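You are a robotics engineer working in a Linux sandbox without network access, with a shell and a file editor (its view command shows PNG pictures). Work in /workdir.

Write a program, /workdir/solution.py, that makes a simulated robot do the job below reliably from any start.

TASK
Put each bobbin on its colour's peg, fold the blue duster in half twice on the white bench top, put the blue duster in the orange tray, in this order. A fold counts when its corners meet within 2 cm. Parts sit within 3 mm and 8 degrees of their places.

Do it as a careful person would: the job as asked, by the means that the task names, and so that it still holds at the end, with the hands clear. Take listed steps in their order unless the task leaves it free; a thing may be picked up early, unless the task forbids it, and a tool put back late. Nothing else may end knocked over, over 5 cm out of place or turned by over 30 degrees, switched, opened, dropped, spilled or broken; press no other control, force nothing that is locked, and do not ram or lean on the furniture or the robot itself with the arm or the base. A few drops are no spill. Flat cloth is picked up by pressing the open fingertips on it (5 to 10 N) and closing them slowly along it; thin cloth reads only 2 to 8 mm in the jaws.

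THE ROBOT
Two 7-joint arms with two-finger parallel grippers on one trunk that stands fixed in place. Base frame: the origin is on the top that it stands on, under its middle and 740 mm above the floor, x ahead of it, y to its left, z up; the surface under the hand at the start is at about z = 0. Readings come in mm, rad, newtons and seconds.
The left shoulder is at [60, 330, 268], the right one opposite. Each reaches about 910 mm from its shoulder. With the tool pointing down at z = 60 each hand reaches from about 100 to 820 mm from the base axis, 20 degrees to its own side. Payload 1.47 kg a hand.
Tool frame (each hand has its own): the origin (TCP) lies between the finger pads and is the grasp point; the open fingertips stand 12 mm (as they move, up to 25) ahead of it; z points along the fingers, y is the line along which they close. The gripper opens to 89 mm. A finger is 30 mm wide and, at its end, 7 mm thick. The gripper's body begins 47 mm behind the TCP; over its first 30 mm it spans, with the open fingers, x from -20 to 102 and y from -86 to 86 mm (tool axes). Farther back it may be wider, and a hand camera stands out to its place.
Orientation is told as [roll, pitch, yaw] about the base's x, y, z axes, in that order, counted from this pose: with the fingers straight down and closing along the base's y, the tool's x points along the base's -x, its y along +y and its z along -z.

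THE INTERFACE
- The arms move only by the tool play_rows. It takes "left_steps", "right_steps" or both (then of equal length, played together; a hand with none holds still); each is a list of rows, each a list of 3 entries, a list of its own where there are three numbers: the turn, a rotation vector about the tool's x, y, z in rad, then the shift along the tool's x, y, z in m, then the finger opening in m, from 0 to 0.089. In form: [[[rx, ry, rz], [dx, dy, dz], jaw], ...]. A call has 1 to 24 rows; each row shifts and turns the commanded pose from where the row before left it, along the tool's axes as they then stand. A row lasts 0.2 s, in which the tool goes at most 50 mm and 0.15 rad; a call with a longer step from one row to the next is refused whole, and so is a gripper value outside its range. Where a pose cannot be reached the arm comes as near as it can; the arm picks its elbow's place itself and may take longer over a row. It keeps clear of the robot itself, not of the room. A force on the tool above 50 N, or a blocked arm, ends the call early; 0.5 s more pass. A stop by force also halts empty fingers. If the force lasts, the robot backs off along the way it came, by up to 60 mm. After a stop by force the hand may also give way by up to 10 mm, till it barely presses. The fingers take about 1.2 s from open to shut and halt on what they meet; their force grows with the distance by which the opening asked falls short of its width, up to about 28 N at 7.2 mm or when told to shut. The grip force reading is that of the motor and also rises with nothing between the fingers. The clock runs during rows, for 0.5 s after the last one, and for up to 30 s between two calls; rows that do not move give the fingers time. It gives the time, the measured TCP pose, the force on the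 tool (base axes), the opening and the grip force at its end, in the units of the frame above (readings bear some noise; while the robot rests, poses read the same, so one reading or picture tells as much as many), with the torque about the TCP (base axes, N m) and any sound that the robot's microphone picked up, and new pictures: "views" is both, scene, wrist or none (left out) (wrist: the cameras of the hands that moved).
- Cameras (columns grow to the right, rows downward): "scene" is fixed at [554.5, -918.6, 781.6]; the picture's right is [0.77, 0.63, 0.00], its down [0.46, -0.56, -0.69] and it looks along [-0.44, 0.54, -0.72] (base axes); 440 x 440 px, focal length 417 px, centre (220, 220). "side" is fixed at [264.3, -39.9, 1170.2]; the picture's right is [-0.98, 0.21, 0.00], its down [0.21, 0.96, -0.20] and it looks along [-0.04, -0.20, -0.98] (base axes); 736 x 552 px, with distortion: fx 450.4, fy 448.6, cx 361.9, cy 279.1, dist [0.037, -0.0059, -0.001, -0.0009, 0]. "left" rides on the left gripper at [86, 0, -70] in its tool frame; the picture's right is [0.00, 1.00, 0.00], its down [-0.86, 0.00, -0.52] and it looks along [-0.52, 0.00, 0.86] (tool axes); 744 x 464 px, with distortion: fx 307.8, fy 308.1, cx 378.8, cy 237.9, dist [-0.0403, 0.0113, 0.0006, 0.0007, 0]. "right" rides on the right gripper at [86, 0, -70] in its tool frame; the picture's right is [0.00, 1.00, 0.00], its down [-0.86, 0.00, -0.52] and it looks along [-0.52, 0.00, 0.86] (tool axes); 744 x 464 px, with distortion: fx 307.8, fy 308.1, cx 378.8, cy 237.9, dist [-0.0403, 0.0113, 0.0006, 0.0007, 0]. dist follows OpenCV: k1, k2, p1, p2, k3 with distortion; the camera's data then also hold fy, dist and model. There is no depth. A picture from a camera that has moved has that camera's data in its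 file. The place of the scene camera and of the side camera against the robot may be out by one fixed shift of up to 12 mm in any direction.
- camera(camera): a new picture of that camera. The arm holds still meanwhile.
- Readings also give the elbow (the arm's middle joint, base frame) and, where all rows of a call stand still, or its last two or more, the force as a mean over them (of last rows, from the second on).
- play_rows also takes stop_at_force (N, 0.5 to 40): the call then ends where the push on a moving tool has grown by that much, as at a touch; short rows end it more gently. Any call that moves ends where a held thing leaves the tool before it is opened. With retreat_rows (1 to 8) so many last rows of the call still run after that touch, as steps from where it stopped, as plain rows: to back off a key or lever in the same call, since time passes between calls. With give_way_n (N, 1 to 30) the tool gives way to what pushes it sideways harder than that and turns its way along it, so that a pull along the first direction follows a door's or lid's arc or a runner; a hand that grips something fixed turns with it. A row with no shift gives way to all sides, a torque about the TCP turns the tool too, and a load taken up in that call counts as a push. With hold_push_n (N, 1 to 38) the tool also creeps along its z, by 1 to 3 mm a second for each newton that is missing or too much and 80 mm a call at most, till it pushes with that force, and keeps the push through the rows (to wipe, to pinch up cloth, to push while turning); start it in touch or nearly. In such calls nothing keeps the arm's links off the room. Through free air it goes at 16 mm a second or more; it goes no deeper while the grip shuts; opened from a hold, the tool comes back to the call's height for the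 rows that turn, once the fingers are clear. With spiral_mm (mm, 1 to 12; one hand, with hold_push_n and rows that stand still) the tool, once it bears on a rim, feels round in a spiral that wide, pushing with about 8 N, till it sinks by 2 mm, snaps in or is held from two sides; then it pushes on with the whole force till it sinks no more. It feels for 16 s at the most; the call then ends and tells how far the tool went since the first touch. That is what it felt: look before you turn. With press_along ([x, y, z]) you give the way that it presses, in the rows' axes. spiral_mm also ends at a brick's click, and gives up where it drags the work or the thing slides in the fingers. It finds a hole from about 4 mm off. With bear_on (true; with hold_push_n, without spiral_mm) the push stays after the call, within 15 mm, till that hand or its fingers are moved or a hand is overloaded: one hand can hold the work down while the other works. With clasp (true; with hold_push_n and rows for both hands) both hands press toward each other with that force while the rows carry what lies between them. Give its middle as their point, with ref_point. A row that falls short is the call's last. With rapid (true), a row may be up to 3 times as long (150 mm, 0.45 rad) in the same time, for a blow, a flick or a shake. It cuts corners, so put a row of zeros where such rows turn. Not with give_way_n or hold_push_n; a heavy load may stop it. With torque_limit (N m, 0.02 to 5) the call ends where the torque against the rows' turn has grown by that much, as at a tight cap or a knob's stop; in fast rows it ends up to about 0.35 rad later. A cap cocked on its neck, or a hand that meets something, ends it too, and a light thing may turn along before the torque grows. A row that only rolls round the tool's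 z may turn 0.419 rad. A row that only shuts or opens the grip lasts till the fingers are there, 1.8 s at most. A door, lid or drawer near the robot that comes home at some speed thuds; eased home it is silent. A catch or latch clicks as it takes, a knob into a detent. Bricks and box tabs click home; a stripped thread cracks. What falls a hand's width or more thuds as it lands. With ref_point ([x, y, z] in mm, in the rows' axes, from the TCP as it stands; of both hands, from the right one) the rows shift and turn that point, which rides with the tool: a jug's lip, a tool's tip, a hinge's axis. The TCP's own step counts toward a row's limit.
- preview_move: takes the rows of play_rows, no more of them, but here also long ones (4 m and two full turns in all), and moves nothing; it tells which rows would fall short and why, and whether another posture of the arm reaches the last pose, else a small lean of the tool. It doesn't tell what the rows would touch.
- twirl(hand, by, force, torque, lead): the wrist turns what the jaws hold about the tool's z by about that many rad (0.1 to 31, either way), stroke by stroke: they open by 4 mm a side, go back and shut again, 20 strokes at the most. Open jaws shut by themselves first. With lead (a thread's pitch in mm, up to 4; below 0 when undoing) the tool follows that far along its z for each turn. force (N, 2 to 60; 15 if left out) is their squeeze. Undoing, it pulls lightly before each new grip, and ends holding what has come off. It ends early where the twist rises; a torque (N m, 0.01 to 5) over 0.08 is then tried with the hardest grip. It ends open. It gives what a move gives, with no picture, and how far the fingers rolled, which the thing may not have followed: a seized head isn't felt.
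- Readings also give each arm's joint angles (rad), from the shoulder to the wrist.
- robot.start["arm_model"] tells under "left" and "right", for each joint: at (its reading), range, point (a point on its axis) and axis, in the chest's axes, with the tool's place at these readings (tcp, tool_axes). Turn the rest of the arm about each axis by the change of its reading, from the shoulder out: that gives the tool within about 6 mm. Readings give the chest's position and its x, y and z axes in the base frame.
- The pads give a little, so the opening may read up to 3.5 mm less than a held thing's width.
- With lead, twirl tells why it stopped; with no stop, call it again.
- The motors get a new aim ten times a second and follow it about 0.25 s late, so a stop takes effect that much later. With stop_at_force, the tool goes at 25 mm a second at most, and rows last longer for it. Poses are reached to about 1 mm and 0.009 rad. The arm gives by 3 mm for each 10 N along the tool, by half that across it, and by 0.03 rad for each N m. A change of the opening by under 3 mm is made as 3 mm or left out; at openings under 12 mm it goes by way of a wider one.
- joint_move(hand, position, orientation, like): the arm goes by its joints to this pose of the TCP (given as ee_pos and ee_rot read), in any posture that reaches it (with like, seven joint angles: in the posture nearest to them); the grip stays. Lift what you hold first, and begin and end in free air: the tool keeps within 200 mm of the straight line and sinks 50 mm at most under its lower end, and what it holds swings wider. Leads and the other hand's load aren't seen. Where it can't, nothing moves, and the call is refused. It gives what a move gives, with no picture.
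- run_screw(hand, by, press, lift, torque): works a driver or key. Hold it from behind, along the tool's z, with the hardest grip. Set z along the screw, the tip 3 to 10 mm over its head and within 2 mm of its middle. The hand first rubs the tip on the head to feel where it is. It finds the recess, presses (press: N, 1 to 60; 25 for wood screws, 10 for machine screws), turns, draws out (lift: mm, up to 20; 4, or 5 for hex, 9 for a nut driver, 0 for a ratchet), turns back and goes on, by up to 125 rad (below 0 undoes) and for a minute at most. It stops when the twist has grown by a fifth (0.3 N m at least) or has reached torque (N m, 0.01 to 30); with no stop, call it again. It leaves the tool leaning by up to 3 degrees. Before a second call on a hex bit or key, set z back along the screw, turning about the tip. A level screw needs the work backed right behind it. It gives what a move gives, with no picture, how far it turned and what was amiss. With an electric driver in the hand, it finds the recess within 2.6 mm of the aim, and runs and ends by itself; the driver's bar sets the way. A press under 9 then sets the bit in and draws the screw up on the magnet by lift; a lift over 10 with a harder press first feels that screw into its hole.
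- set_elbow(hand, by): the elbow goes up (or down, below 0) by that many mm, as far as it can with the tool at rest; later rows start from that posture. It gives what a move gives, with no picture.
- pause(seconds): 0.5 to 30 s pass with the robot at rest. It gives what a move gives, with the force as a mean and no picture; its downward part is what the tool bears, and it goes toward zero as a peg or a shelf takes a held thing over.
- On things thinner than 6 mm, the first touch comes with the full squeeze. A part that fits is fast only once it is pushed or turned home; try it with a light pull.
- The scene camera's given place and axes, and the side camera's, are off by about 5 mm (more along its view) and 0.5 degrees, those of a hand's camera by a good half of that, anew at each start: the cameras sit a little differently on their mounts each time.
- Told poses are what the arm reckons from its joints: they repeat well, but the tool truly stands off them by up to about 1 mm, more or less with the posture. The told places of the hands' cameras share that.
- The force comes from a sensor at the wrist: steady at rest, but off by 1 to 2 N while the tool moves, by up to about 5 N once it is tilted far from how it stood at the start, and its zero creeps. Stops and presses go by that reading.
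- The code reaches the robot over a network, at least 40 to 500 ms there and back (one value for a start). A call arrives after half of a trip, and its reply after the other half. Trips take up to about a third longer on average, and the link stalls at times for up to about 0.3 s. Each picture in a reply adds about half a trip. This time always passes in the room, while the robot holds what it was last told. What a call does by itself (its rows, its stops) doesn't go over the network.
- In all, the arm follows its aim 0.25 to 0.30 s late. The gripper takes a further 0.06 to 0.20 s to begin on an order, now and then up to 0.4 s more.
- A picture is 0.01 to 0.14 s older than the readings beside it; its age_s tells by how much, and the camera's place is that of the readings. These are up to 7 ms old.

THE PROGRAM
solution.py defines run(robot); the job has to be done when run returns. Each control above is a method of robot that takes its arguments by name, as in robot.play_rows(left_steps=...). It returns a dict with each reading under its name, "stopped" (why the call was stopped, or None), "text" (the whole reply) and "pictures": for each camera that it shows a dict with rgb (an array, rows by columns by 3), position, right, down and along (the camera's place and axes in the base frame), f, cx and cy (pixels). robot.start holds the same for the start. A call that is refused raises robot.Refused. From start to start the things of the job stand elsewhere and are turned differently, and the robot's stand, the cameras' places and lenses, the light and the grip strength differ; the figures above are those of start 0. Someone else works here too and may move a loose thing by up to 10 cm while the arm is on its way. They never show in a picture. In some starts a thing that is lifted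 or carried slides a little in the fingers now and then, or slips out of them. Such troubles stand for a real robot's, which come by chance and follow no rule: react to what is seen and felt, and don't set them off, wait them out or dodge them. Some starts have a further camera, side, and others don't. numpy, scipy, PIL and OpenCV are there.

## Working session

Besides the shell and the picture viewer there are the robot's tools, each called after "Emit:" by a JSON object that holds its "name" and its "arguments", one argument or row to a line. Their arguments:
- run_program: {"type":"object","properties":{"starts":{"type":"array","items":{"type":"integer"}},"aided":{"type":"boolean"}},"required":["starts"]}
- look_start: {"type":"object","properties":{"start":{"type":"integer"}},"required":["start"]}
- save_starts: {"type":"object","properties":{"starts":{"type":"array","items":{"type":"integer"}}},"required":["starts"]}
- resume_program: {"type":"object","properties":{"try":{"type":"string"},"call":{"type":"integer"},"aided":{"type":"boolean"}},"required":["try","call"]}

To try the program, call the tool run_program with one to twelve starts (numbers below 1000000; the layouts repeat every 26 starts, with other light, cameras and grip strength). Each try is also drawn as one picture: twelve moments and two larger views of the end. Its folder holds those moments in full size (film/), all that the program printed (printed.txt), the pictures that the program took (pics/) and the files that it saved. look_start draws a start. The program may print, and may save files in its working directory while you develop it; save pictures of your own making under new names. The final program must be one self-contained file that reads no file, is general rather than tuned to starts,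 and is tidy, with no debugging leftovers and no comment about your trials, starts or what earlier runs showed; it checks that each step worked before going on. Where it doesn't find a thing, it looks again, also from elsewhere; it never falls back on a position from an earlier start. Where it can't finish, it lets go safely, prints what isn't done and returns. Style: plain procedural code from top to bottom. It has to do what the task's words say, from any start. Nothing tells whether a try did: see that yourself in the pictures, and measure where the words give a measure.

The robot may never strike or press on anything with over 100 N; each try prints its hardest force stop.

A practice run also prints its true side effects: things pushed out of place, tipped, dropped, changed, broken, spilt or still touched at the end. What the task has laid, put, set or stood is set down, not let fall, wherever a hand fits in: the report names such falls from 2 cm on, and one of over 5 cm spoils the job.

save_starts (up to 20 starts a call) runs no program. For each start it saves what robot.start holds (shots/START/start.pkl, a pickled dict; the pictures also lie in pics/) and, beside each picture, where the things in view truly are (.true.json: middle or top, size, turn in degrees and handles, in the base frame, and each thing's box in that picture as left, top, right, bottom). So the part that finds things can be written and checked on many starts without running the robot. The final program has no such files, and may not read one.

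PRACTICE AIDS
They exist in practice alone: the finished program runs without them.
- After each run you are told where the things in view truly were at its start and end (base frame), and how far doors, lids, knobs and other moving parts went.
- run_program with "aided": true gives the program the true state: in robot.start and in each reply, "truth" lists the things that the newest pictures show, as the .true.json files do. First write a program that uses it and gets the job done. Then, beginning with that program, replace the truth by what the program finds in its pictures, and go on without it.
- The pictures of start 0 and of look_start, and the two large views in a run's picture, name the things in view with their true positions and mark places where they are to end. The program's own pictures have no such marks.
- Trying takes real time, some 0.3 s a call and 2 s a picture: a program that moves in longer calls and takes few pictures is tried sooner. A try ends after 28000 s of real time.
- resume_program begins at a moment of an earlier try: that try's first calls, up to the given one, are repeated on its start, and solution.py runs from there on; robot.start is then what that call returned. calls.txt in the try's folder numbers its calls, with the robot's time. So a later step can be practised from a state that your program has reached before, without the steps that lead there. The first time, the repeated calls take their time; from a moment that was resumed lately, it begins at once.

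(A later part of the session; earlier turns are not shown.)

```bash
cd /workdir && cat src/50_cloth.py
```

```text
# ---------------------------------------------------------------- handling cloth

def view_from_above(hand, y):
    """A view of the bench's front part, left and right of y; None if the hand cannot get there."""
    rise(hand, 110)
    y = np.clip(y, foot(hand)[1] - 480, foot(hand)[1] + 480)
    for back, height, pitch in ((70, 350, -2), (50, 350, 0), (110, 290, 8)):
        if travel(hand, vec(now["front"] - back, y, height), pointing(180, pitch)):
            return look(hand)
    return None


def find_tray():
    for hand, y in (("left", now["tray"][1]), ("left", 400), ("left", 0), ("right", 100)):
        park(other_hand(hand))
        view = view_from_above(hand, y)
        tray = view and see_tray(view)
        if tray is not None:
            now["tray"] = tray
            return
    raise GiveUp("the tray is not in sight")


def find_duster(hand="right"):
    """Looks at all of the duster from above."""
    park(other_hand(hand))
    go(hand, jaw=OPEN)
    best = None
    for y in (None, None, -500, -150, 200, None):
        view = view_from_above(hand, now["duster y"] if y is None else y)
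        duster = view and see_duster(view)
        if duster and (best is None or duster["area"] > 0.9 * best["area"]):
            best, now["duster y"], now["edge"] = duster, duster["middle"][1], see_front(view)
            if duster["area"] > 12000 and duster["hidden"].mean() < 0.03 and abs(now["duster y"] - place_of(hand)[1]) < 170:
                break
    if best is None:
        raise GiveUp("the duster is not in sight")
    cloth_log("survey", best)
    return best


def holds_cloth(hand):
    return now[hand + " jaw"] == 0 and gap_of(hand) > 0.5


def grip_of(hand):
    """Where the fingertips are, and the hand's yaw."""
    return vec(*(place_of(hand) + FINGER_REACH * axes_of(hand)[:, 2]), now[hand + " yaw"])


def lean_at(spacing):
    """How far both hands lean apart when they work so near to each other."""
    return np.clip((190 - spacing) / 4, 0, 28)


def slanted(hand, yaw, lean, bow):
    """Tool axes for a hand that leans to its own side and bows forward, so that its fingers point back."""
    return spin(vec(0, 1, 0), np.radians(bow)) @ spin(vec(-side_of(hand), 0, 0), np.radians(lean)) @ pointing(yaw)


def carry_pose(hand, grip, lean, bow):
    """The tool pose for a grip (x, y, z, yaw), slanted, and tilted as far as the arm needs."""
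    radial = grip[:2] - foot(hand)
    leaning = slanted(hand, heading(radial) + 180 + np.clip(grip[3] - heading(radial) - 180, -165, 165), lean, bow)
    tilts = (0, -10, 10, -20, 20, -30, 30, -40, 40, 50, 60, 70)
    for margin, tilt in (*itertools.product((-5,) if bow > 30 else (28, 10, -100), tilts), (0, 0)):
        axes = spin(at(-across(unit(radial)), 0), np.radians(tilt)) @ leaning
        place = grip[:3] - FINGER_REACH * axes[:, 2]
        joints = posture(hand, place, axes, margin=margin)
        if joints is not None and (margin < 28 or unfolded(joints)):
            break
    return place, axes, None


def carry(paths, step=30.0, lean=0.0, bow=0.0, **options):
    """Takes the fingertips of one hand or both through their grips (x, y, z, yaw). Tells whether the cloth is still held."""
    paths = {hand: np.vstack([grip_of(hand), *path]) for hand, path in paths.items()}
    lengths = np.max([np.linalg.norm(np.diff(path[:, :3], axis=0), axis=1) for path in paths.values()], axis=0)
    grips = {hand: np.vstack([np.linspace(a, b, int(length / 90) + 2)[1:] for a, b, length in zip(path, path[1:], lengths)])
             for hand, path in paths.items()}
    if len(grips) == 2:
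        lean = lean_at(np.abs(grips["left"] - grips["right"])[:, 1])
    count = len(next(iter(grips.values())))
    slants = np.broadcast_to(lean, count), np.broadcast_to(bow, count)
    stopped = move({hand: [carry_pose(hand, *mark) for mark in zip(grips[hand], *slants)] for hand in grips}, step, **options)
    for hand, path in paths.items():
        now[hand + " yaw"] = path[-1, 3]
    return all(holds_cloth(hand) for hand in paths) and (not stopped or "stop_at_force" in options)


def let_go(hands, opening=PINCH_JAW):
    move({hand: [(None, None, opening)] for hand in hands}, least=8)
    move({hand: [(place_of(hand) + 30 * UP, None, None)] for hand in hands}, 12.0)
    carry({hand: [grip_of(hand) + (0, 0, 70, 0)] for hand in hands})


def off_holder(x, y):
    """The nearest place, to the left or ahead, at which the fingers can come down beside the holder."""
    places = (vec(x, y) + distance * way for distance in itertools.count(0, 5) for way in (vec(0, 1), vec(0.5, 0.5), vec(0.4, 0)))
    return next(xy for xy in places if not on_holder(xy, 48) and norm(xy - foot("right")) > 125)


def put_down():
    """Lowers whatever cloth is still held to the bench, and opens both hands."""
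    holding = [hand for hand in HANDS if holds_cloth(hand)]
    for hand in HANDS:
        if hand not in holding:
            go(hand, jaw=OPEN)
            park(hand)
    if holding:
        grips = {hand: grip_of(hand) for hand in holding}
        middle = np.mean([grip[1] for grip in grips.values()])
        shift = np.clip(middle, now["tray"][1] - 520, now["tray"][1] - 300) - middle
        if max(grip[2] for grip in grips.values()) > 45:
            carry({hand: [(*off_holder(now["front"] - 170, y + shift), level, yaw) for level in (max(z / 2, 25), 25)]
                   for hand, (_, y, z, yaw) in grips.items()})
        let_go(holding)


def finger_space(xy, inward, jaw, margin=4):
    """Whether open fingers round a point stay on the bench, off the holder and off the tray's rim."""
    fingers = xy + np.array([s * inward + t * across(inward) for s in np.linspace(-1, 1, 4) * (jaw / 2 + 8) for t in (-15, 0, 15)])
    beyond = np.abs((fingers - now["tray"][:2]) @ plane_turn(now["tray"][2])) - (TRAY_HALF - 15)
    off_tray = np.linalg.norm(np.maximum(beyond, 0), axis=1).min() > 15 + margin or beyond.max() < 0
    return xy[0] < now["front"] - 8 - margin and not on_holder(fingers, 2 + margin).any() and off_tray


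def over(xy, z, axes):
    """The tool's place at a height, with the lowest part of its fingertips above a point."""
    return at(xy - FINGER_REACH * axes[:2, 2] + 11 * np.clip(axes[2, 0] / 0.15, -1, 1) * axes[:2, 0], z)


def pinch_plans(hand, xy, inward, jaw):
    """The ways (yaw, pitch, hover posture) in which a hand can pinch at a point, closing along a direction; upright ones first."""
    outward = heading(xy - foot(hand)) + 180
    turns = sorted((wrap(heading(inward) + side - outward) for side in (90, -90)), key=abs)
    for pitch, turn in itertools.product((0, -9, 9, -18, 18), turns):
        if abs(turn) < 155 and finger_space(xy, inward, jaw):
            axes = pointing(outward + turn, pitch)
            joints = hover_posture(hand, over(xy, 20, axes), axes)
            if joints is not None:
                yield outward + turn, pitch, joints


def close_look(hand, xy, plan):
    """Hovers over a point with the fingers ready, and gives the duster as seen from there; or None."""
    rise(hand, 110)
    go(hand, jaw=PINCH_JAW)
    now[hand + " yaw"], axes = plan[0], pointing(*plan[:2])
    return see_duster(look(hand)) if travel(hand, over(xy, HOVER, axes), axes, plan[2], HOVER - 10) else None


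def pinch(hand, xy, inward, pitch, jaw, lift=20.0):
    """Presses the open fingertips on the cloth, closes them along it and lifts a little. Tells whether it is held."""
    now[hand + " yaw"] += wrap(2 * (heading(inward) + 90 - now[hand + " yaw"])) / 2
    axes = pointing(now[hand + " yaw"], pitch)
    go(hand, over(xy, 80, axes), axes, jaw)
    go(hand, over(xy, 58, axes), axes, stop_at_force=5)
    go(hand, over(xy, 10, axes), axes, step=5.0, stop_at_force=3)
    trace("touched", hand, place_of(hand), inward, pitch)
    press = {"hold_push_n": TUNE["push"], "press_along": (axes.T @ -UP).tolist()}
    go(hand, least=2, **press)
    go(hand, jaw=0.0, least=10, **press)
    go(hand, place_of(hand) + lift * UP, step=9.0)
    cloth_log("pinched " + hand)
    if not holds_cloth(hand):
        let_go([hand])
    return holds_cloth(hand)


def corner_near(duster, xy, reach):
    corners = [corner for corner in (duster["corners"] if duster else []) if norm(corner["tip"] - xy) < reach]
    return max(corners, key=lambda corner: corner["score"] - norm(corner["tip"] - xy) / 60, default=None)


def pinch_point(corner):
    """Where to pinch a corner along its middle line, so that the outer finger comes down just beyond its tip."""
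    return corner["tip"] + (PINCH_JAW / 2 - 8) * corner["inward"]


def corner_plan(hand, corner):
    return next(pinch_plans(hand, pinch_point(corner), corner["inward"], PINCH_JAW), None)


def pinch_corner(hand, corner, plan, lift=20.0):
    """Looks closely at a corner and pinches it. Tells whether it is held."""
    duster = close_look(hand, pinch_point(corner), plan)
    seen = corner_near(duster, corner["tip"], 45 if corner["score"] > 0.3 else 25)
    trace("corner", hand, corner["tip"], corner["score"], seen and (seen["tip"], seen["score"], seen["lengths"], seen["why"]))
    if seen is None and duster:
        nearest = min(duster["outline"], key=lambda point: norm(point - corner["tip"]))
        seen = {**corner, "tip": nearest} if norm(nearest - corner["tip"]) < 25 else None
    if seen is None or not finger_space(pinch_point(seen), seen["inward"], PINCH_JAW, -2):
        return False
    return pinch(hand, pinch_point(seen), seen["inward"], plan[1], PINCH_JAW, lift)


def pinch_best(hand, corners, merit):
    """Pinches the best corner within reach, passing over places where that has failed. Tells whether it is held."""
    def worth(corner):
        return merit(corner) - 0.5 * sum(norm(corner["tip"] - tip) < 30 for tip in now["missed"])

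    for corner in sorted(corners, key=worth, reverse=True):
        plan = corner_plan(hand, corner)
        if plan:
            now["missed"] = [] if pinch_corner(hand, corner, plan) else now["missed"] + [corner["tip"]]
            return holds_cloth(hand)
    return False


# ---------------------------------------------------------------- spreading

def pointedness(duster, corner):
    """How far a corner stands out of the duster, from 0 to 1."""
    return 1 - np.sum(np.linalg.norm(duster["inner"] - corner["tip"], axis=1) < 50) * 1.5 ** 2 / (np.pi * 50 ** 2 / 2)


def draw_out():
    """Hangs the duster from the right hand and lays it down drawn out, so that a corner trails. Tells whether it is still held."""
    first = min(now["tray"][1] - TRAY_HALF - 40, 150)
    lanes = (now["front"] - back for back in range(150, 80, -5))
    x = next((x for x in lanes if not on_holder(grid((x, first - 560), (x + 1, first), 20.0), 50).any()), now["front"] - 80)
    top, y = np.sqrt(2) * DUSTER - 5, grip_of("right")[1]
    if not carry({"right": [(x, y, 330, 180), (x, (y + first) / 2, top, 180), (x, first, top, 180)]}, 40.0):
        return False
    now["reading"] = now["robot"].pause(seconds=1.0)
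    cloth_log("hanging")
    path = ((15, top - 35), (190, top - 150), (520, 60), (570, 25), (535, 22))
    return carry({"right": [(x, first - ahead, z, 180) for ahead, z in path]})


def take_trailing_corner(hand, y, way):
    """With the free hand, pinches the corner that lies farthest along a way. Tells whether both hands then hold."""
    for _ in range(3):
        view = view_from_above(hand, y)
        duster = view and see_duster(view)
        if duster:
            cloth_log("trailing", duster)
            end = (duster["outline"] @ way).max()
            corners = [corner for corner in duster["corners"]
                       if corner["tip"] @ way > end - 90 and norm(corner["tip"] - grip_of(other_hand(hand))[:2]) > 170]
            if pinch_best(hand, corners, lambda corner: corner["score"] + corner["tip"] @ way / 80):
                break
    return all(holds_cloth(hand) for hand in HANDS)


def beside_tray(half):
    """The y of the middle of a place beside the tray and clear of the holder, for hands so far to each side of it."""
    for gap in (55, 44, 34, 24, 15, 8):
        y = now["tray"][1] - TRAY_HALF - gap - max(half + 16, ALONG_STRIPES / 2)
        if not on_holder(grid((now["front"] - 250, y - ALONG_STRIPES / 2), (now["front"], y), 10.0)).any():
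            break
    return y


def spreading_place():
    """The y at which to spread the duster, so that its right hem is not too near the right arm's foot for a pinch."""
    for y in beside_tray(0) - np.arange(0, 170, 8):
        if on_holder(grid((now["front"] - 250, y - ALONG_STRIPES / 2 - 20), (now["front"], y), 10.0)).any():
            break
        if norm(vec(now["front"] - 202, y - 176) - foot("right")) > 243:
            return y
    return beside_tray(0)


def abreast(y, back, z, half, yaws):
    """Grips for both hands, to each side of a y, so far back from the bench's front edge."""
    places = {hand: (now["front"] - back, y + side_of(hand) * half) for hand in HANDS}
    return {hand: vec(*(off_holder(*xy) if z < 105 else xy), z, yaws[hand]) for hand, xy in places.items()}


def carry_both(stations, step=30.0, **options):
    return carry({hand: [station[hand] for station in stations] for hand in HANDS}, step, **options)


def hang_taut(longest):
    """Lifts the duster between the hands and draws it taut. Gives half their distance and their yaws; None if it is lost."""
    span = (grip_of("left") - grip_of("right"))[:2]
    yaws = {hand: now[hand + " yaw"] + 90 - heading(span) for hand in HANDS}
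    lifted = {hand: grip_of(hand) + (0, 0, 100, 0) for hand in HANDS}
    half = min(norm(span), longest) / 2 - 5
    if not carry_both([lifted, abreast(beside_tray(half), 60, DUSTER, half, yaws)], 35.0):
        return None
    middle = (grip_of("left") + grip_of("right")) / 2
    apart = {hand: vec(middle[0], middle[1] + side_of(hand) * longest / 2, *grip_of(hand)[2:]) for hand in HANDS}
    if not carry_both([apart], 2.5, stop_at_force=4):
        return None
    half = (grip_of("left") - grip_of("right"))[1] / 2 - 5 * bool(now["reading"]["stopped"])
    trace("stretched", half, now["reading"]["stopped"] is not None, now["reading"]["left_contact_force"], now["reading"]["right_contact_force"])
    cloth_log("taut")
    return half, yaws


def lay_slantwise(half, yaws):
    """Lays down a duster that hangs from opposite corners, with the other two toward the front."""
    depth = min(DUSTER ** 2 / (2 * half + 55), DUSTER - 45)
    path = ((10, depth + 30, 0), (25, depth + 10, 0), (90, depth - 35, 0), (235, max(depth - 200, 80), 0), (245, 70, 0), (235, 22, 10))
    return carry_both([abreast(beside_tray(half), back, z, half - slack, yaws) for back, z, slack in path], 22.0)


def spread_out(half, yaws):
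    """Draws the hanging duster over the bench's front edge, which smooths it, until its front part lies flat."""
    y = now["duster y"] = spreading_place()
    if carry_both([abreast(y, -35, DUSTER, half, yaws)], 20.0):
        now["reading"] = now["robot"].pause(seconds=1.5)
        carry_both([abreast(y, back, z, half, yaws) for back, z in TUNE["spread"]], 20.0)
        cloth_log("spread")


def take_from_heap(duster):
    """Gets two neighbouring corners into the hands: what trails when the duster is laid down is a corner."""
    if not pinch_best("right", duster["corners"], lambda corner: pointedness(duster, corner) - 0.3 * corner["score"]):
        return False
    if not draw_out() or not take_trailing_corner("left", grip_of("right")[1] + 400, vec(0, 1)):
        return False
    hung = hang_taut(np.sqrt(2) * DUSTER - 55)
    if not hung or not lay_slantwise(*hung):
        return False
    let_go(["right"])
    return take_trailing_corner("right", grip_of("left")[1] - 250, vec(1, 0))


def choose_pair(duster):
    """Two corners, or a corner and a point on its hem, for the left and the right hand, each with its pinch plan."""
    ranked = []
    for left, right in itertools.permutations(duster["corners"], 2):
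        span = left["tip"] - right["tip"]
        sure, other = sorted((left["score"], right["score"]), reverse=True)
        if 220 < norm(span) < DUSTER + 20 and span[1] > 0.4 * norm(span):
            hem, whole = hem_between(duster, left, right), norm(span) > DUSTER - 35
            ahead = (left["tip"][0] + right["tip"][0]) / 2 - duster["middle"][0]
            if other > 0.5 or (hem > 0.65 and (sure > 0.5 or whole)):
                ranked.append((sure + other + hem + whole + norm(span) / 500 + np.clip(ahead / 200, -0.5, 0.5), left, right))
    for merit, left, right in sorted(ranked, key=lambda entry: -entry[0]):
        plans = [corner_plan("left", left), corner_plan("right", right)]
        trace("pair", merit, [(c["tip"], c["score"]) for c in (left, right)], [plan and plan[0] for plan in plans])
        if all(plans) and gap_between(arm_balls("left", plans[0][2]), arm_balls("right", plans[1][2])) > 25:
            return {"left": (left, plans[0]), "right": (right, plans[1])}
    return None


def take_pair(pair):
    """Pinches a corner with each hand; the first gives slack for the second to gather. Tells whether both are held."""
    park("right")
    if not pinch_corner("left", *pair["left"]):
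        return False
    slack = 15 * unit(pair["right"][0]["tip"] - grip_of("left")[:2])
    return carry({"left": [grip_of("left") + (*slack, 0, 0)]}, 10.0) and pinch_corner("right", *pair["right"]) and holds_cloth("left")


def spread(duster):
    """Takes the duster by two neighbouring corners and lays it out."""
    pair = choose_pair(duster) if duster["area"] > 0.3 * DUSTER ** 2 and now["pairs in a row"] < 3 else None
    now["pairs in a row"] = now["pairs in a row"] + 1 if pair else 0
    hung = (take_pair(pair) if pair else take_from_heap(duster)) and hang_taut(DUSTER - 30)
    if hung:
        spread_out(*hung)


# ---------------------------------------------------------------- folding

def has_moved(duster, seen):
    drift = np.linalg.norm(seen["outline"][~seen["hidden"]][::5, None] - duster["outline"], axis=2).min(axis=1)
    trace("drift", np.percentile(drift, [25, 50, 75, 90]))
    return np.percentile(drift, 50) > 12


def plan_near(yaw, hand, xy, inward, jaw):
    return next((plan for plan in pinch_plans(hand, xy, inward, jaw) if abs(wrap(plan[0] - yaw)) < 90), None)


def take_ridge(duster, pinches, jaw, yaws):
    """Pinches the duster at both ends of a line, one hand after the other, turned alike. Tells whether both hold."""
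    park("right")
    yaw = next((yaw for yaw in yaws if all(plan_near(yaw, hand, *spot, jaw) for hand, spot in zip(HANDS, pinches))), None)
    for hand, (xy, inward) in zip(HANDS, pinches):
        plan = yaw and plan_near(yaw, hand, xy, inward, jaw)
        seen = plan and close_look(hand, xy, plan)
        trace("edge", hand, xy, plan and plan[:2], bool(seen))
        if not seen or (hand == "left" and has_moved(duster, seen)) or not pinch(hand, xy, inward, plan[1], jaw, 8.0):
            return False
        if hand == "left" and norm(pinches[0][0] - pinches[1][0]) < 250:
            carry({hand: [grip_of(hand)]}, 10.0, lean=35.0)
    return holds_cloth("left")


def carry_ridge(stations, step, bow=0.0):
    """Takes the held fold of the duster through stations: its middle, its height, and the heading it faces."""
    span = (grip_of("left") - grip_of("right"))[:2]
    return carry({hand: [(*(xy + side_of(hand) * norm(span) / 2 * toward(facing + 90)), z, now[hand + " yaw"] + wrap(facing + 90 - heading(span)))
                         for xy, z, facing in stations] for hand in HANDS}, step, bow=bow)


def lift_ridge():
    middle, facing = (grip_of("left") + grip_of("right"))[:2] / 2, heading(grip_of("left") - grip_of("right")) - 90
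    return carry_ridge([(middle, 90, facing), (middle, DUSTER / 2 + 25, facing)], 14.0)


def draw_in(edge, facing, floor, overhang, inside):
    """Hangs the free ends over an edge (x, y, z) and draws them so far inside it, onto a floor. Tells whether the duster was held till then."""
    depth = DUSTER / 2 - TUNE["gathered"]
    arc = [(depth - overhang) * toward(angle) for angle in (90, 65, 42, 24)]
    path = [(-30, depth + 45), (-30, depth - overhang), *arc, (depth + inside - 25, floor - edge[2] + 28), (depth + inside, floor - edge[2] + 12)]
    stations = [(edge[:2] - back * toward(facing), edge[2] + z, facing) for back, z in path]
    laid = carry_ridge(stations[:1], 20.0) and now["robot"].pause(seconds=1.5)
    cloth_log("ridge hangs")
    laid = laid and carry_ridge(stations[1:], 14.0)
    cloth_log("ridge laid")
    if laid:
        let_go(HANDS, TUNE["release"])
    return laid


def lay_forward(y):
    """Lays the hanging duster down, and draws it on till its fold just juts out over the edge.

    The hands bow as they come down, which keeps the layers level with each other.
    """
    path = ((244, 200), (224, 168), (174, 148), (126, 110), (92, 62), (64, 32), (38, 15), (TUNE["stop"], 11))
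    stations = [(vec(now["edge"] - back, y), z, 0.0) for back, z in path]
    laid = carry_ridge(stations[:1], 20.0) and now["robot"].pause(seconds=1.5)
    cloth_log("ridge hangs")
    laid = laid and carry_ridge(stations[1:4], 16.0) and carry_ridge(stations[4:7], 12.0, (15, 31, 45))
    cloth_log("ridge down")
    laid = laid and carry_ridge(stations[7:], 10.0, 45)
    cloth_log("ridge laid")
    if laid:
        lifts = {hand: 13 * np.sign(axes_of(hand)[2, 1]) * axes_of(hand)[:, 1] for hand in HANDS}
        move({hand: [(place_of(hand) + lifts[hand], None, 30.0)] for hand in HANDS}, least=6)
        carry({hand: [grip_of(hand) + (38, 0, -4, 0)] for hand in HANDS}, 10.0, bow=32.0)
        carry({hand: [grip_of(hand) + (0, 0, 110, 0)] for hand in HANDS})
    return laid


def fold_first(duster, hems):
    """Lifts the duster along its middle, so that its halves hang together, and lays it down."""
    pinches = []
    for middle, inward in hems:
        inset = next((inset for inset in (14, 20, 26, 32) if finger_space(middle + inset * inward, across(inward), TUNE["jaw1"])), 14)
        pinches.append((middle + inset * inward, across(inward)))
    if not take_ridge(duster, pinches, TUNE["jaw1"], (90, 270)) or not lift_ridge():
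        return False
    now["duster y"] = beside_tray(0)
    return draw_in(vec(now["front"], now["duster y"], 0), 0.0, 0.0, 45.0, 35.0)


def fold_again(duster):
    """Does the same across the halved duster, and turns it by a quarter on the way."""
    front_left, front_right, back_right, back_left = quadrangle_of(duster)
    front, back = (front_left + front_right) / 2, (back_left + back_right) / 2
    ahead = unit(front - back)
    pinches = [(back + 14 * ahead, across(ahead)), (front - 16 * ahead, across(ahead))]
    now["duster y"] = min(now["tray"][1] - TRAY_HALF - 30 - DUSTER / 4, 70)
    return take_ridge(duster, pinches, TUNE["jaw2"], (180,)) and lift_ridge() and lay_forward(now["duster y"])


def fold_ends(duster):
    """The two points of the second fold, which lies in front, at which the hands take it."""
    outline, corners = duster["outline"], quadrangle_of(duster)
    ys = [corners[0][1] - 27, corners[1][1] + 27]
    return [vec(outline[np.abs(outline[:, 1] - y) < 12, 0].max(), y) for y in ys]


def juts_out(duster):
    trace("ends", now["edge"], fold_ends(duster))
    return all(14 < x - now["edge"] < 42 for x, _ in fold_ends(duster))


def take_at_edge(ends):
    """Takes a fold that juts out over the edge by its faces, with one finger of each hand under it. Tells whether both hold."""
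    poses = {}
    for hand, (_, y) in zip(HANDS, ends):
        go(hand, jaw=70.0)
        for bow in (45, 40, 35):
            axes = slanted(hand, 90, lean_at(ends[0][1] - ends[1][1]), bow)
            place = vec(now["edge"] + 7, y, 10) - FINGER_REACH * axes[:, 2]
            if posture(hand, place + (18, 0, -18), axes) is not None and travel(hand, place + (18, 0, 90), axes):
                poses[hand], now[hand + " yaw"] = (place, axes), 90.0
                trace("edge pose", hand, bow, place)
                break
    if len(poses) == 2 and not move({hand: [(place + (out, 0, -18), axes, None) for out in (18, 0)]
                                     for hand, (place, axes) in poses.items()}, stop_at_force=6):
        move({hand: [(*pose, 0.0)] for hand, pose in poses.items()}, least=10)
        cloth_log("scooped")
    return all(holds_cloth(hand) for hand in HANDS)


def lay_in_tray(duster):
    """Takes the folded duster by its second fold and draws it into the tray over its rim."""
    if not take_at_edge(fold_ends(duster)) or not lift_ridge():
        return False
    if not carry_ridge([(now["tray"][:2] + (TRAY_HALF + 70, 0), 260, 0.0)], 22.0):
        return False
    seen = see_tray(look("left"))
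    trace("tray again", seen, now["tray"])
    if seen is not None and norm(seen[:2] - now["tray"][:2]) > 10:
        now["tray"] = seen
    now["duster y"] = now["tray"][1]
    rim = at(now["tray"][:2] + TRAY_HALF * toward(now["tray"][2]), TRAY_RIM)
    return draw_in(rim, now["tray"][2], TRAY_FLOOR, 20.0, 28.0)


def is_folded(duster, folds):
    """Whether the duster has the outline that so many folds give it."""
    corners = quadrangle_of(duster)
    sides = np.linalg.norm(corners - np.roll(corners, -1, axis=0), axis=1)
    fill = duster["area"] / cv2.contourArea(corners.astype(np.float32))
    trace("outline", folds, corners.round().tolist(), sides, fill)
    return np.abs(sides - DUSTER / vec(folds, 2, folds, 2)).max() < TUNE["slack"] and abs(fill - 1.05) < TUNE["slack"] / 250


def in_tray(duster):
    return np.abs((duster["outline"] - now["tray"][:2]) @ plane_turn(now["tray"][2])).max() < TRAY_HALF - 4


def fold_duster():
    """Looks at the duster and takes the next step, until it lies in the tray folded twice; a spoilt fold is done afresh."""
    find_tray()
    now["duster y"], folds = now["tray"][1] - 350, 0
    for _ in range(TUNE["rounds"]):
        duster = find_duster()
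        if folds and not is_folded(duster, folds):
            folds = 0
        keep(f"folds{folds}_{_}")
        if folds == 2 and in_tray(duster):
            return
        if folds == 2 and juts_out(duster):
            lay_in_tray(duster)
        elif folds == 1:
            folds += fold_again(duster)
        elif hem_middles(duster):
            folds = int(fold_first(duster, hem_middles(duster)))
        else:
            folds = 0
            spread(duster)
        put_down()
    raise GiveUp("the duster is not folded and in the tray")
```

```bash
cd /workdir && cat src/00_head.py src/10_arm.py src/90_main.py dev/e9.py dev/prelude.py
```

```text
"""Bobbins onto their pegs, then the duster is spread, folded twice and laid in the tray.

Lengths are in mm and angles in degrees, in the base frame, unless a name says otherwise.
"""
import itertools

import cv2
import numpy as np
from scipy import ndimage
from scipy.optimize import least_squares, linear_sum_assignment
from scipy.spatial.transform import Rotation

HANDS = ("left", "right")
DOWN = np.diag([-1.0, 1.0, -1.0])
UP = np.array([0.0, 0.0, 1.0])
OPEN = 89.0

COLOURS = ("red", "yellow", "green", "blue", "white", "black")
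HUES = {"red": (0, 17), "copper": (-37, 14), "yellow": (-80, 17), "green": (-141, 22), "blue": (122, 24)}
BOBBIN_RADIUS, BOBBIN_HEIGHT, BORE_RADIUS, WINDING_RADIUS = 20.5, 46.0, 5.0, 18.0
PLATE_TOP, PEG_TOP, DISC_RADIUS = 10.0, 48.0, 28.0
PEG_GRID = np.array([(u, v) for v in (-34.0, 34.0) for u in (-68.0, 0.0, 68.0)])
PLATE_HALF = np.array([104.0, 70.0])
GRIP_HEIGHT, SKIM, HOVER = 43.0, 10.0, 118.0
BENCH_DEPTH = 680.0
MAP_CORNER, MAP_CELL = np.array([-250.0, -950.0]), 5.0
TRAY_HALF, TRAY_FLOOR, TRAY_RIM = 136.0, 4.0, 28.0
ALONG_STRIPES, ACROSS_STRIPES, DUSTER = 391.0, 377.0, 384.0
FINGER_REACH, PINCH_JAW = 25.0, 60.0
TUNE = {"push": 7, "stop": 6.0, "jaw1": 64.0, "jaw2": 68.0, "gathered": 29.0, "release": 45.0, "rounds": 20,
        "slack": 25, "spread": ((-35, 305), (0, 300), (125, 265), (242, 170), (275, 100), (280, 25))}

now = {}


class GiveUp(Exception):
    """A step cannot be finished."""


# ---------------------------------------------------------------- geometry

def vec(*values):
    return np.array(values, float)


def at(xy, z):
    return vec(xy[0], xy[1], z)


def norm(v):
    return float(np.linalg.norm(v))


def unit(v):
    return v / max(norm(v), 1e-9)


def heading(v):
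    return float(np.degrees(np.arctan2(v[1], v[0])))


def toward(angle):
    return vec(np.cos(np.radians(angle)), np.sin(np.radians(angle)))


def across(v):
    return vec(-v[1], v[0])


def wrap(angle):
    return (angle + 180.0) % 360.0 - 180.0


def plane_turn(angle):
    return np.array([toward(angle), toward(angle + 90.0)]).T


def pointing(yaw, pitch=0.0, roll=0.0):
    """Tool axes; with a positive pitch the fingers lean toward the camera's side and lift it."""
    return Rotation.from_euler("xyz", [roll, pitch, yaw], degrees=True).as_matrix() @ DOWN


def turn_between(a, b):
    return Rotation.from_matrix(a.T @ b).as_rotvec()


# ---------------------------------------------------------------- arm model

def spin(axis, angle):
    k = np.array([[0, -axis[2], axis[1]], [axis[2], 0, -axis[0]], [-axis[1], axis[0], 0]])
    return np.eye(3) + np.sin(angle) * k + (1 - np.cos(angle)) * (k @ k)


def read_arm_model(start):
    for hand in HANDS:
        told = start["arm_model"][hand]
        axes = np.array(told["axis"], float)
        now[hand + " arm"] = {
            "at": np.array(told["at"]), "range": np.array(told["range"]), "point": np.array(told["point"]),
            "axis": axes / np.linalg.norm(axes, axis=1, keepdims=True), "tcp": np.array(told["tcp"]),
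            "tool": np.array(told["tool_axes"]).T, "chest": np.array(start["chest position"], float)}


def foot(hand):
    """Where the arm stands on the bench."""
    return now[hand + " arm"]["point"][0][:2]


def forward(hand, joints):
    """Tool place, tool axes, and each joint's point and axis."""
    arm = now[hand + " arm"]
    turn, shift, points, axes = np.eye(3), arm["chest"], [], []
    for axis, point, change in zip(arm["axis"], arm["point"], joints - arm["at"]):
        points.append(turn @ point + shift)
        axes.append(turn @ axis)
        step = spin(axis, change)
        shift = shift + turn @ (point - step @ point)
        turn = turn @ step
    return turn @ arm["tcp"] + shift, turn @ arm["tool"], np.array(points), np.array(axes)


def inverse(hand, place, axes, seed):
    """Joint angles for a pose, with the elbow swung as in the seed; None if out of reach."""
    joints, free = np.array(seed, float), [0, 1, 3, 4, 5, 6]
    limits = now[hand + " arm"]["range"]
    for _ in range(25):
        tcp, tool, points, joint_axes = forward(hand, joints)
        sine = np.cross(tool.T, axes.T).sum(axis=0) / 2
        twist = sine if np.trace(tool.T @ axes) > 2 else tool @ turn_between(tool, axes)
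        error = np.concatenate([(place - tcp) / 300, twist])
        if norm(error) < 1e-3:
            joints = (joints + np.pi) % (2 * np.pi) - np.pi
            inside = np.all(joints > limits[:, 0] + 0.02) and np.all(joints < limits[:, 1] - 0.02)
            return joints if inside else None
        jacobian = np.vstack([np.cross(joint_axes, tcp - points).T / 300, joint_axes.T])[:, free]
        step = jacobian.T @ np.linalg.solve(jacobian @ jacobian.T + 1e-3 * np.eye(6), error)
        joints[free] += step * min(1.0, 0.5 / np.abs(step).max())
    return None


HAND_BALLS = np.array([(0, 0, -115, 45), (0, 35, -70, 32), (0, -35, -70, 32), (86, 0, -82, 27), (50, 0, -115, 22),
                       (0, 42, -35, 20), (0, -42, -35, 20), (0, 22, 5, 17), (0, -22, 5, 17)], float)


def arm_balls(hand, joints):
    """Balls (x, y, z, radius) round the arm; the last ones, from the wrist on, make up the hand."""
    tcp, tool, points, axes = forward(hand, joints)
    shoulder, upper, elbow, wrist, flange = points[[0, 2, 3, 4, 6]]
    links = [((shoulder + upper) / 2, 65), (upper, 58), (elbow + 55 * axes[3], 65), (elbow - 55 * axes[3], 65),
             (0.7 * elbow + 0.3 * wrist, 62), (0.35 * elbow + 0.65 * wrist, 62),
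             (wrist, 62), (flange - 90 * tool[:, 2], 50), (flange - 20 * tool[:, 2], 46)]
    links = np.array([(*centre, radius) for centre, radius in links])
    return np.vstack([links, np.column_stack([HAND_BALLS[:, :3] @ tool.T + tcp, HAND_BALLS[:, 3]])])


TRUNK_BALLS = np.array([(0, 0, 30, 52), (35, 0, 105, 36), (-20, 0, 105, 36), (-75, 0, 115, 38), (-140, 0, 960, 110)]
                       + [(-(z - 100) / 6, 0, z, 22) for z in range(130, 900, 30)], float)


def gap_between(a, b):
    return float((np.linalg.norm(a[:, None, :3] - b[None, :, :3], axis=2) - a[:, None, 3] - b[None, :, 3]).min())


def clearance(hand, joints, other=None):
    """Least distance from the arm to the wall, the trunk, its own column and the other arm."""
    balls = arm_balls(hand, joints)
    column = np.array([(*foot(hand), z, 50) for z in (20, 60, 100, 140, 180)] + [(*foot(hand), 260, 46)])
    off_bench = np.maximum(balls[:12, 2], balls[:12, 0] - now["front"]) - balls[:12, 3]
    gaps = [(balls[:, 0] - balls[:, 3]).min() - (now["front"] - BENCH_DEPTH) - 5,
            gap_between(balls, TRUNK_BALLS), gap_between(balls[6:], column), off_bench.min()]
    if other is not None:
        gaps.append(gap_between(balls, other))
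    return min(gaps)


def other_hand(hand):
    return HANDS[hand == "left"]


def other_balls(hand):
    return arm_balls(other_hand(hand), joints_of(other_hand(hand)))


def unfolded(joints):
    """Whether the arm is open enough for its elbow to swing either way, as it may in rows."""
    return joints[1] > -0.6 and joints[3] < 2.9


def posture(hand, place, axes, other=None, margin=8.0):
    """A clear elbow-up posture for a pose, or None."""
    sense = now[hand + " arm"]["axis"][0][2]
    azimuth = heading((place - 200 * axes[:, 2])[:2] - foot(hand))
    roll = wrap(sense * (azimuth + 180 - heading(-across(axes[:2, 1]))))
    joints = inverse(hand, place, axes, vec(sense * np.radians(azimuth), -0.2, 0.0, 2.2, 0.0, 1.1, np.radians(roll)))
    return joints if joints is not None and clearance(hand, joints, other) > margin else None


# ---------------------------------------------------------------- moving

def place_of(hand):
    return np.array(now["reading"][hand + "_ee_pos"], float)


def axes_of(hand):
    return Rotation.from_euler("xyz", now["reading"][hand + "_ee_rot"]).as_matrix() @ DOWN


def joints_of(hand):
    return np.array(now["reading"][hand + "_joint angles"], float)


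def gap_of(hand):
    return now["reading"][hand + "_finger_gap"]


def rows_along(hand, way, counts):
    """Rows through the way's (place, axes, opening) marks; None keeps a value."""
    place, axes, jaw, rows = place_of(hand), axes_of(hand), now[hand + " jaw"], []
    for (next_place, next_axes, next_jaw), count in zip(way, counts):
        shift = np.zeros(3) if next_place is None else (next_place - place) / count
        turn = np.zeros(3) if next_axes is None else turn_between(axes, next_axes) / count
        for opening in np.linspace(jaw, jaw if next_jaw is None else next_jaw, count + 1)[1:]:
            rows.append([turn.tolist(), (axes.T @ shift / 1000).tolist(), float(opening) / 1000])
            place, axes, jaw = place + shift, axes @ Rotation.from_rotvec(turn).as_matrix(), opening
    return rows


def row_counts(ways, step, least):
    counts = np.full(len(next(iter(ways.values()))), least)
    for hand, way in ways.items():
        place, axes = place_of(hand), axes_of(hand)
        for i, (next_place, next_axes, _) in enumerate(way):
            next_place, next_axes = place if next_place is None else next_place, axes if next_axes is None else next_axes
            counts[i] = np.ceil(max(counts[i], norm(next_place - place) / step, norm(turn_between(axes, next_axes)) / 0.14))
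            place, axes = next_place, next_axes
    return counts


def move(ways, step=45.0, least=1, **options):
    """Plays the hands' ways together. Returns why it was stopped, or None."""
    counts = row_counts(ways, step, least)
    rows = {hand: rows_along(hand, way, counts) for hand, way in ways.items()}
    for first in range(0, counts.sum(), 24):
        steps = {hand + "_steps": rows[hand][first:first + 24] for hand in rows}
        now["reading"] = now["robot"].play_rows(**steps, **options)
        for hand in rows:
            now[hand + " jaw"] = steps[hand + "_steps"][-1][2] * 1000
        if now["reading"]["stopped"]:
            break
    return now["reading"]["stopped"]


def go(hand, place=None, axes=None, jaw=None, **options):
    return move({hand: [(place, axes, jaw)]}, **options)


def reachable(hand, way):
    """Whether the way can be played from where the hand is, with the arm clear."""
    joints = inverse(hand, *way[-1][:2], joints_of(hand))
    if joints is None or clearance(hand, joints) < 3:
        return False
    rows = rows_along(hand, way, [max(1, 20 // len(way))] * len(way))
    return "short" not in now["robot"].preview_move(**{hand + "_steps": rows})["text"]


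def sweep_is_clear(hand, first, last, lowest):
    other = other_balls(hand)
    least = min(5.0, clearance(hand, first, other) - 2)
    for joints in np.linspace(first, last, int(np.abs(last - first).max() / 0.12) + 3)[1:-1]:
        if clearance(hand, joints, other) < least or forward(hand, joints)[0][2] < lowest:
            return False
    return True


def travel(hand, place, axes, goal=None, lowest=None):
    """Takes the hand through free air to a pose, by its joints. Returns whether it got there."""
    other = other_balls(hand)
    goal = posture(hand, place, axes, other) if goal is None else goal
    if goal is None:
        return False
    first = joints_of(hand)
    lowest = min(place[2], place_of(hand)[2]) - 8 if lowest is None else lowest
    ends = []
    for joints in (first, goal):
        tcp, tool = forward(hand, joints)[:2]
        radial = tcp[:2] - foot(hand)
        detours = [at(foot(hand) + unit(radial) * reach, max(tcp[2], lowest) + lift) + vec(ahead, 0, 0)
                   for reach, lift, ahead in ((norm(radial), 70, 0), (360, 90, 0), (norm(radial), 70, 130), (330, 200, 100))]
        ends.append([q for q in (posture(hand, p, tool, other) for p in detours) if q is not None])
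    routes = [[]] + [[q] for q in ends[0] + ends[1]] + [list(pair) for pair in itertools.product(*ends)]
    for route in routes:
        stations = [first] + route + [goal]
        if all(sweep_is_clear(hand, a, b, lowest) for a, b in zip(stations, stations[1:])):
            if all(sweep(hand, a, b) for a, b in zip(stations, stations[1:])):
                return go(hand, place, axes) is None if norm(place_of(hand) - place) > 4 else True
            if norm(joints_of(hand) - first) > 0.05:
                return False
    return False


def sweep(hand, first, last):
    """Turns the joints evenly from one posture to another; rows take over where that is refused."""
    span = np.abs(last - first)[:6].max()
    tcp, tool = forward(hand, last)[:2]
    if span < 1.1:
        try:
            now["reading"] = now["robot"].joint_move(
                hand=hand, position=tcp.tolist(), like=last.tolist(),
                orientation=Rotation.from_matrix(tool @ DOWN).as_euler("xyz").tolist())
            trace("?sweep", now["reading"]["stopped"], tcp, np.round(joints_of(hand), 2).tolist())
            return not now["reading"]["stopped"]
        except now["robot"].Refused:
            trace("refused", hand, tcp, np.round(last, 2).tolist(), span)
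            if span < 0.3:
                way = [(*forward(hand, joints)[:2], None) for joints in np.linspace(first, last, 4)[1:]]
                return reachable(hand, way) and not move({hand: way})
    middle = (first + last) / 2
    return sweep(hand, first, middle) and sweep(hand, middle, last)


# ---------------------------------------------------------------- the job

def begin(robot):
    now.clear()
    now.update({"robot": robot, "reading": robot.start, "front": 500.0, "seated": [], "failed": [], "missed": [],
                "pairs in a row": 0, "tray": vec(300, 200, 0)})
    read_arm_model(robot.start)
    for hand in HANDS:
        now[hand + " jaw"], now[hand + " camera"] = min(gap_of(hand), OPEN), np.zeros(6)


def let_go_safely():
    for hand in HANDS:
        if holds_bobbin(hand):
            go(hand, at(place_of(hand), 22), step=4.0, stop_at_force=4)
            release_bobbin(hand, 70.0)
    if "holder" in now:
        put_down()


def run(robot):
    begin(robot)
    try:
        put_bobbins(survey())
        keep('bobbins')
        fold_duster()
        print("Done: the bobbins are on their pegs, and the duster lies in the tray, folded twice.")
    except (GiveUp, robot.Refused) as reason:
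        trace("GAVE UP", reason)
        undone = [f"the {colour} bobbin on its peg" for colour in COLOURS if colour not in now["seated"]]
        print(f"Stopped, as {reason}. Not done:", ", ".join(undone + ["the duster folded twice and in the tray"]))
        let_go_safely()
def guard(f):
    def run(robot):
        try:
            f(robot)
        except Exception:
            import traceback
            trace("CRASH", traceback.format_exc())
    return run
def adopt():
    for hand in HANDS:
        now[hand + " jaw"] = 0.0 if gap_of(hand) < 12 else min(gap_of(hand), OPEN)
        yaw = heading(-across(axes_of(hand)[:2, 1])); outward = heading(place_of(hand)[:2] - foot(hand)) + 180
        now[hand + " yaw"] = outward + wrap(yaw - outward)
def loop(folds, rounds):
    for _ in range(rounds):
        duster = find_duster()
        ok = folds and is_folded(duster, folds)
        keep(f"folds{folds}_{_}")
        if folds == 0:
            pinches = hem_middles(duster)
            if pinches: folds += fold_first(duster, pinches)
            else: spread(duster)
        elif folds == 1: folds += fold_again(duster)
        elif in_tray(duster): return
        elif lay_in_tray(duster): now["duster y"] = now["tray"][1]
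        put_down()
def spread_true():
    c = np.array(_TRUTH['blue duster']['own_corners'], float)
    return round(max(norm((a - b)[:2]) for a in c for b in c)), round(max(norm(a - b) for a in c for b in c))


import time as _time, pickle as _pickle
np.set_printoptions(precision=1, suppress=True, linewidth=200)
_T0 = _time.time()
def _fmt(a):
    if isinstance(a, (float, np.floating)): return f"{a:.2f}"
    if isinstance(a, (tuple, list)): return "(" + ", ".join(_fmt(b) for b in a) + ")"
    if isinstance(a, dict): return "{" + ", ".join(f"{k}: {_fmt(b)}" for k, b in a.items()) + "}"
    return str(a)
def trace(*a):
    if a[0][0] == '?' and not a[1]: return
    with open('log.txt', 'a') as f:
        print(f"[{now['reading']['clock']:.0f}|{_time.time()-_T0:.0f}|c{_N[0]}]", *[_fmt(b) for b in a], file=f)
_N = [0]
_PIC = [0]
_CLOCK = [0]
_STATES = []
_TRUTH = {}
class Spy:
    def __init__(self, robot): self.r = robot; self.start = robot.start; self.Refused = robot.Refused; self.note(robot.start)
    def note(self, r):
        for t in (r.get('truth') or []): _TRUTH[t['name']] = t
    def __getattr__(self, name):
        f = getattr(self.r, name)
        def g(*a, **k):
            r = f(*a, **k); _N[0] += 1; self.note(r)
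            if r.get('stopped') and 'as much as was asked' not in str(r['stopped']):
                trace("STOPPED", name, r['stopped'][:110], *[r.get(h + x) for h in HANDS for x in ('_ee_pos', '_contact_force', '_joint angles')])
            if name == 'camera':
                _PIC[0] += 1
                with open('cams.txt', 'a') as c: print(_PIC[0], _N[0], k['camera'], gap_of('left'), gap_of('right'), file=c)
            if 'clock' in r: _CLOCK[0] = r['clock']
            return r
        return g
def truth_log(tag, colour):
    t = _TRUTH.get(colour + ' wire bobbin')
    if t: trace("   truth", tag, t['centre'], t.get('tilt'), "peg", peg_of(colour), "H", _TRUTH['bobbin holder']['centre'], _TRUTH['bobbin holder']['yaw'])
_begin = begin
def begin(robot): _begin(Spy(robot))
def cloth_truth():
    now["robot"].camera(camera="side")
    return _TRUTH.get('blue duster')
def cloth_log(tag, duster=None, scene=False):
    if duster: trace("   seen", 'pic', _PIC[0], 'area %.2f' % (duster['area'] / DUSTER ** 2), [(c['tip'].round().astype(int).tolist(), round(c['score'], 2)) for c in duster['corners'][:4]])
    if 'truth' not in now["robot"].start: return
    if not duster: now["robot"].camera(camera="scene")
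    d = _TRUTH.get('blue duster')
    trace("   cloth", tag, np.array(d['own_corners']).round().astype(int).tolist(), d['lies_open'], 'top', int(d['top_z']),
          *[f"{h[0]}={(place_of(h) + 25 * axes_of(h)[:, 2]).round().astype(int).tolist()}/{gap_of(h)}" for h in HANDS if now[h + ' jaw'] < 70])
def keep(tag):
    with open(f'state_{tag}_{_N[0]}.pkl', 'wb') as f:
        _pickle.dump({'_clock': _CLOCK[0], '_tag': tag, **{k: v for k, v in now.items() if k not in ('robot', 'reading', 'survey')}}, f)
    trace("KEPT", tag, _CLOCK[0])
def restore():
    import base64, zlib
    clock = now['reading']['clock']
    if clock < 1: return None
    states = [_pickle.loads(zlib.decompress(base64.b64decode(s))) for s in _STATES]
    state = min(states, key=lambda s: abs(s['_clock'] - clock))
    trace("RESTORED", state['_tag'], state['_clock'], clock)
    now.update({k: v for k, v in state.items() if k[0] != '_'})
    return state['_tag']
```

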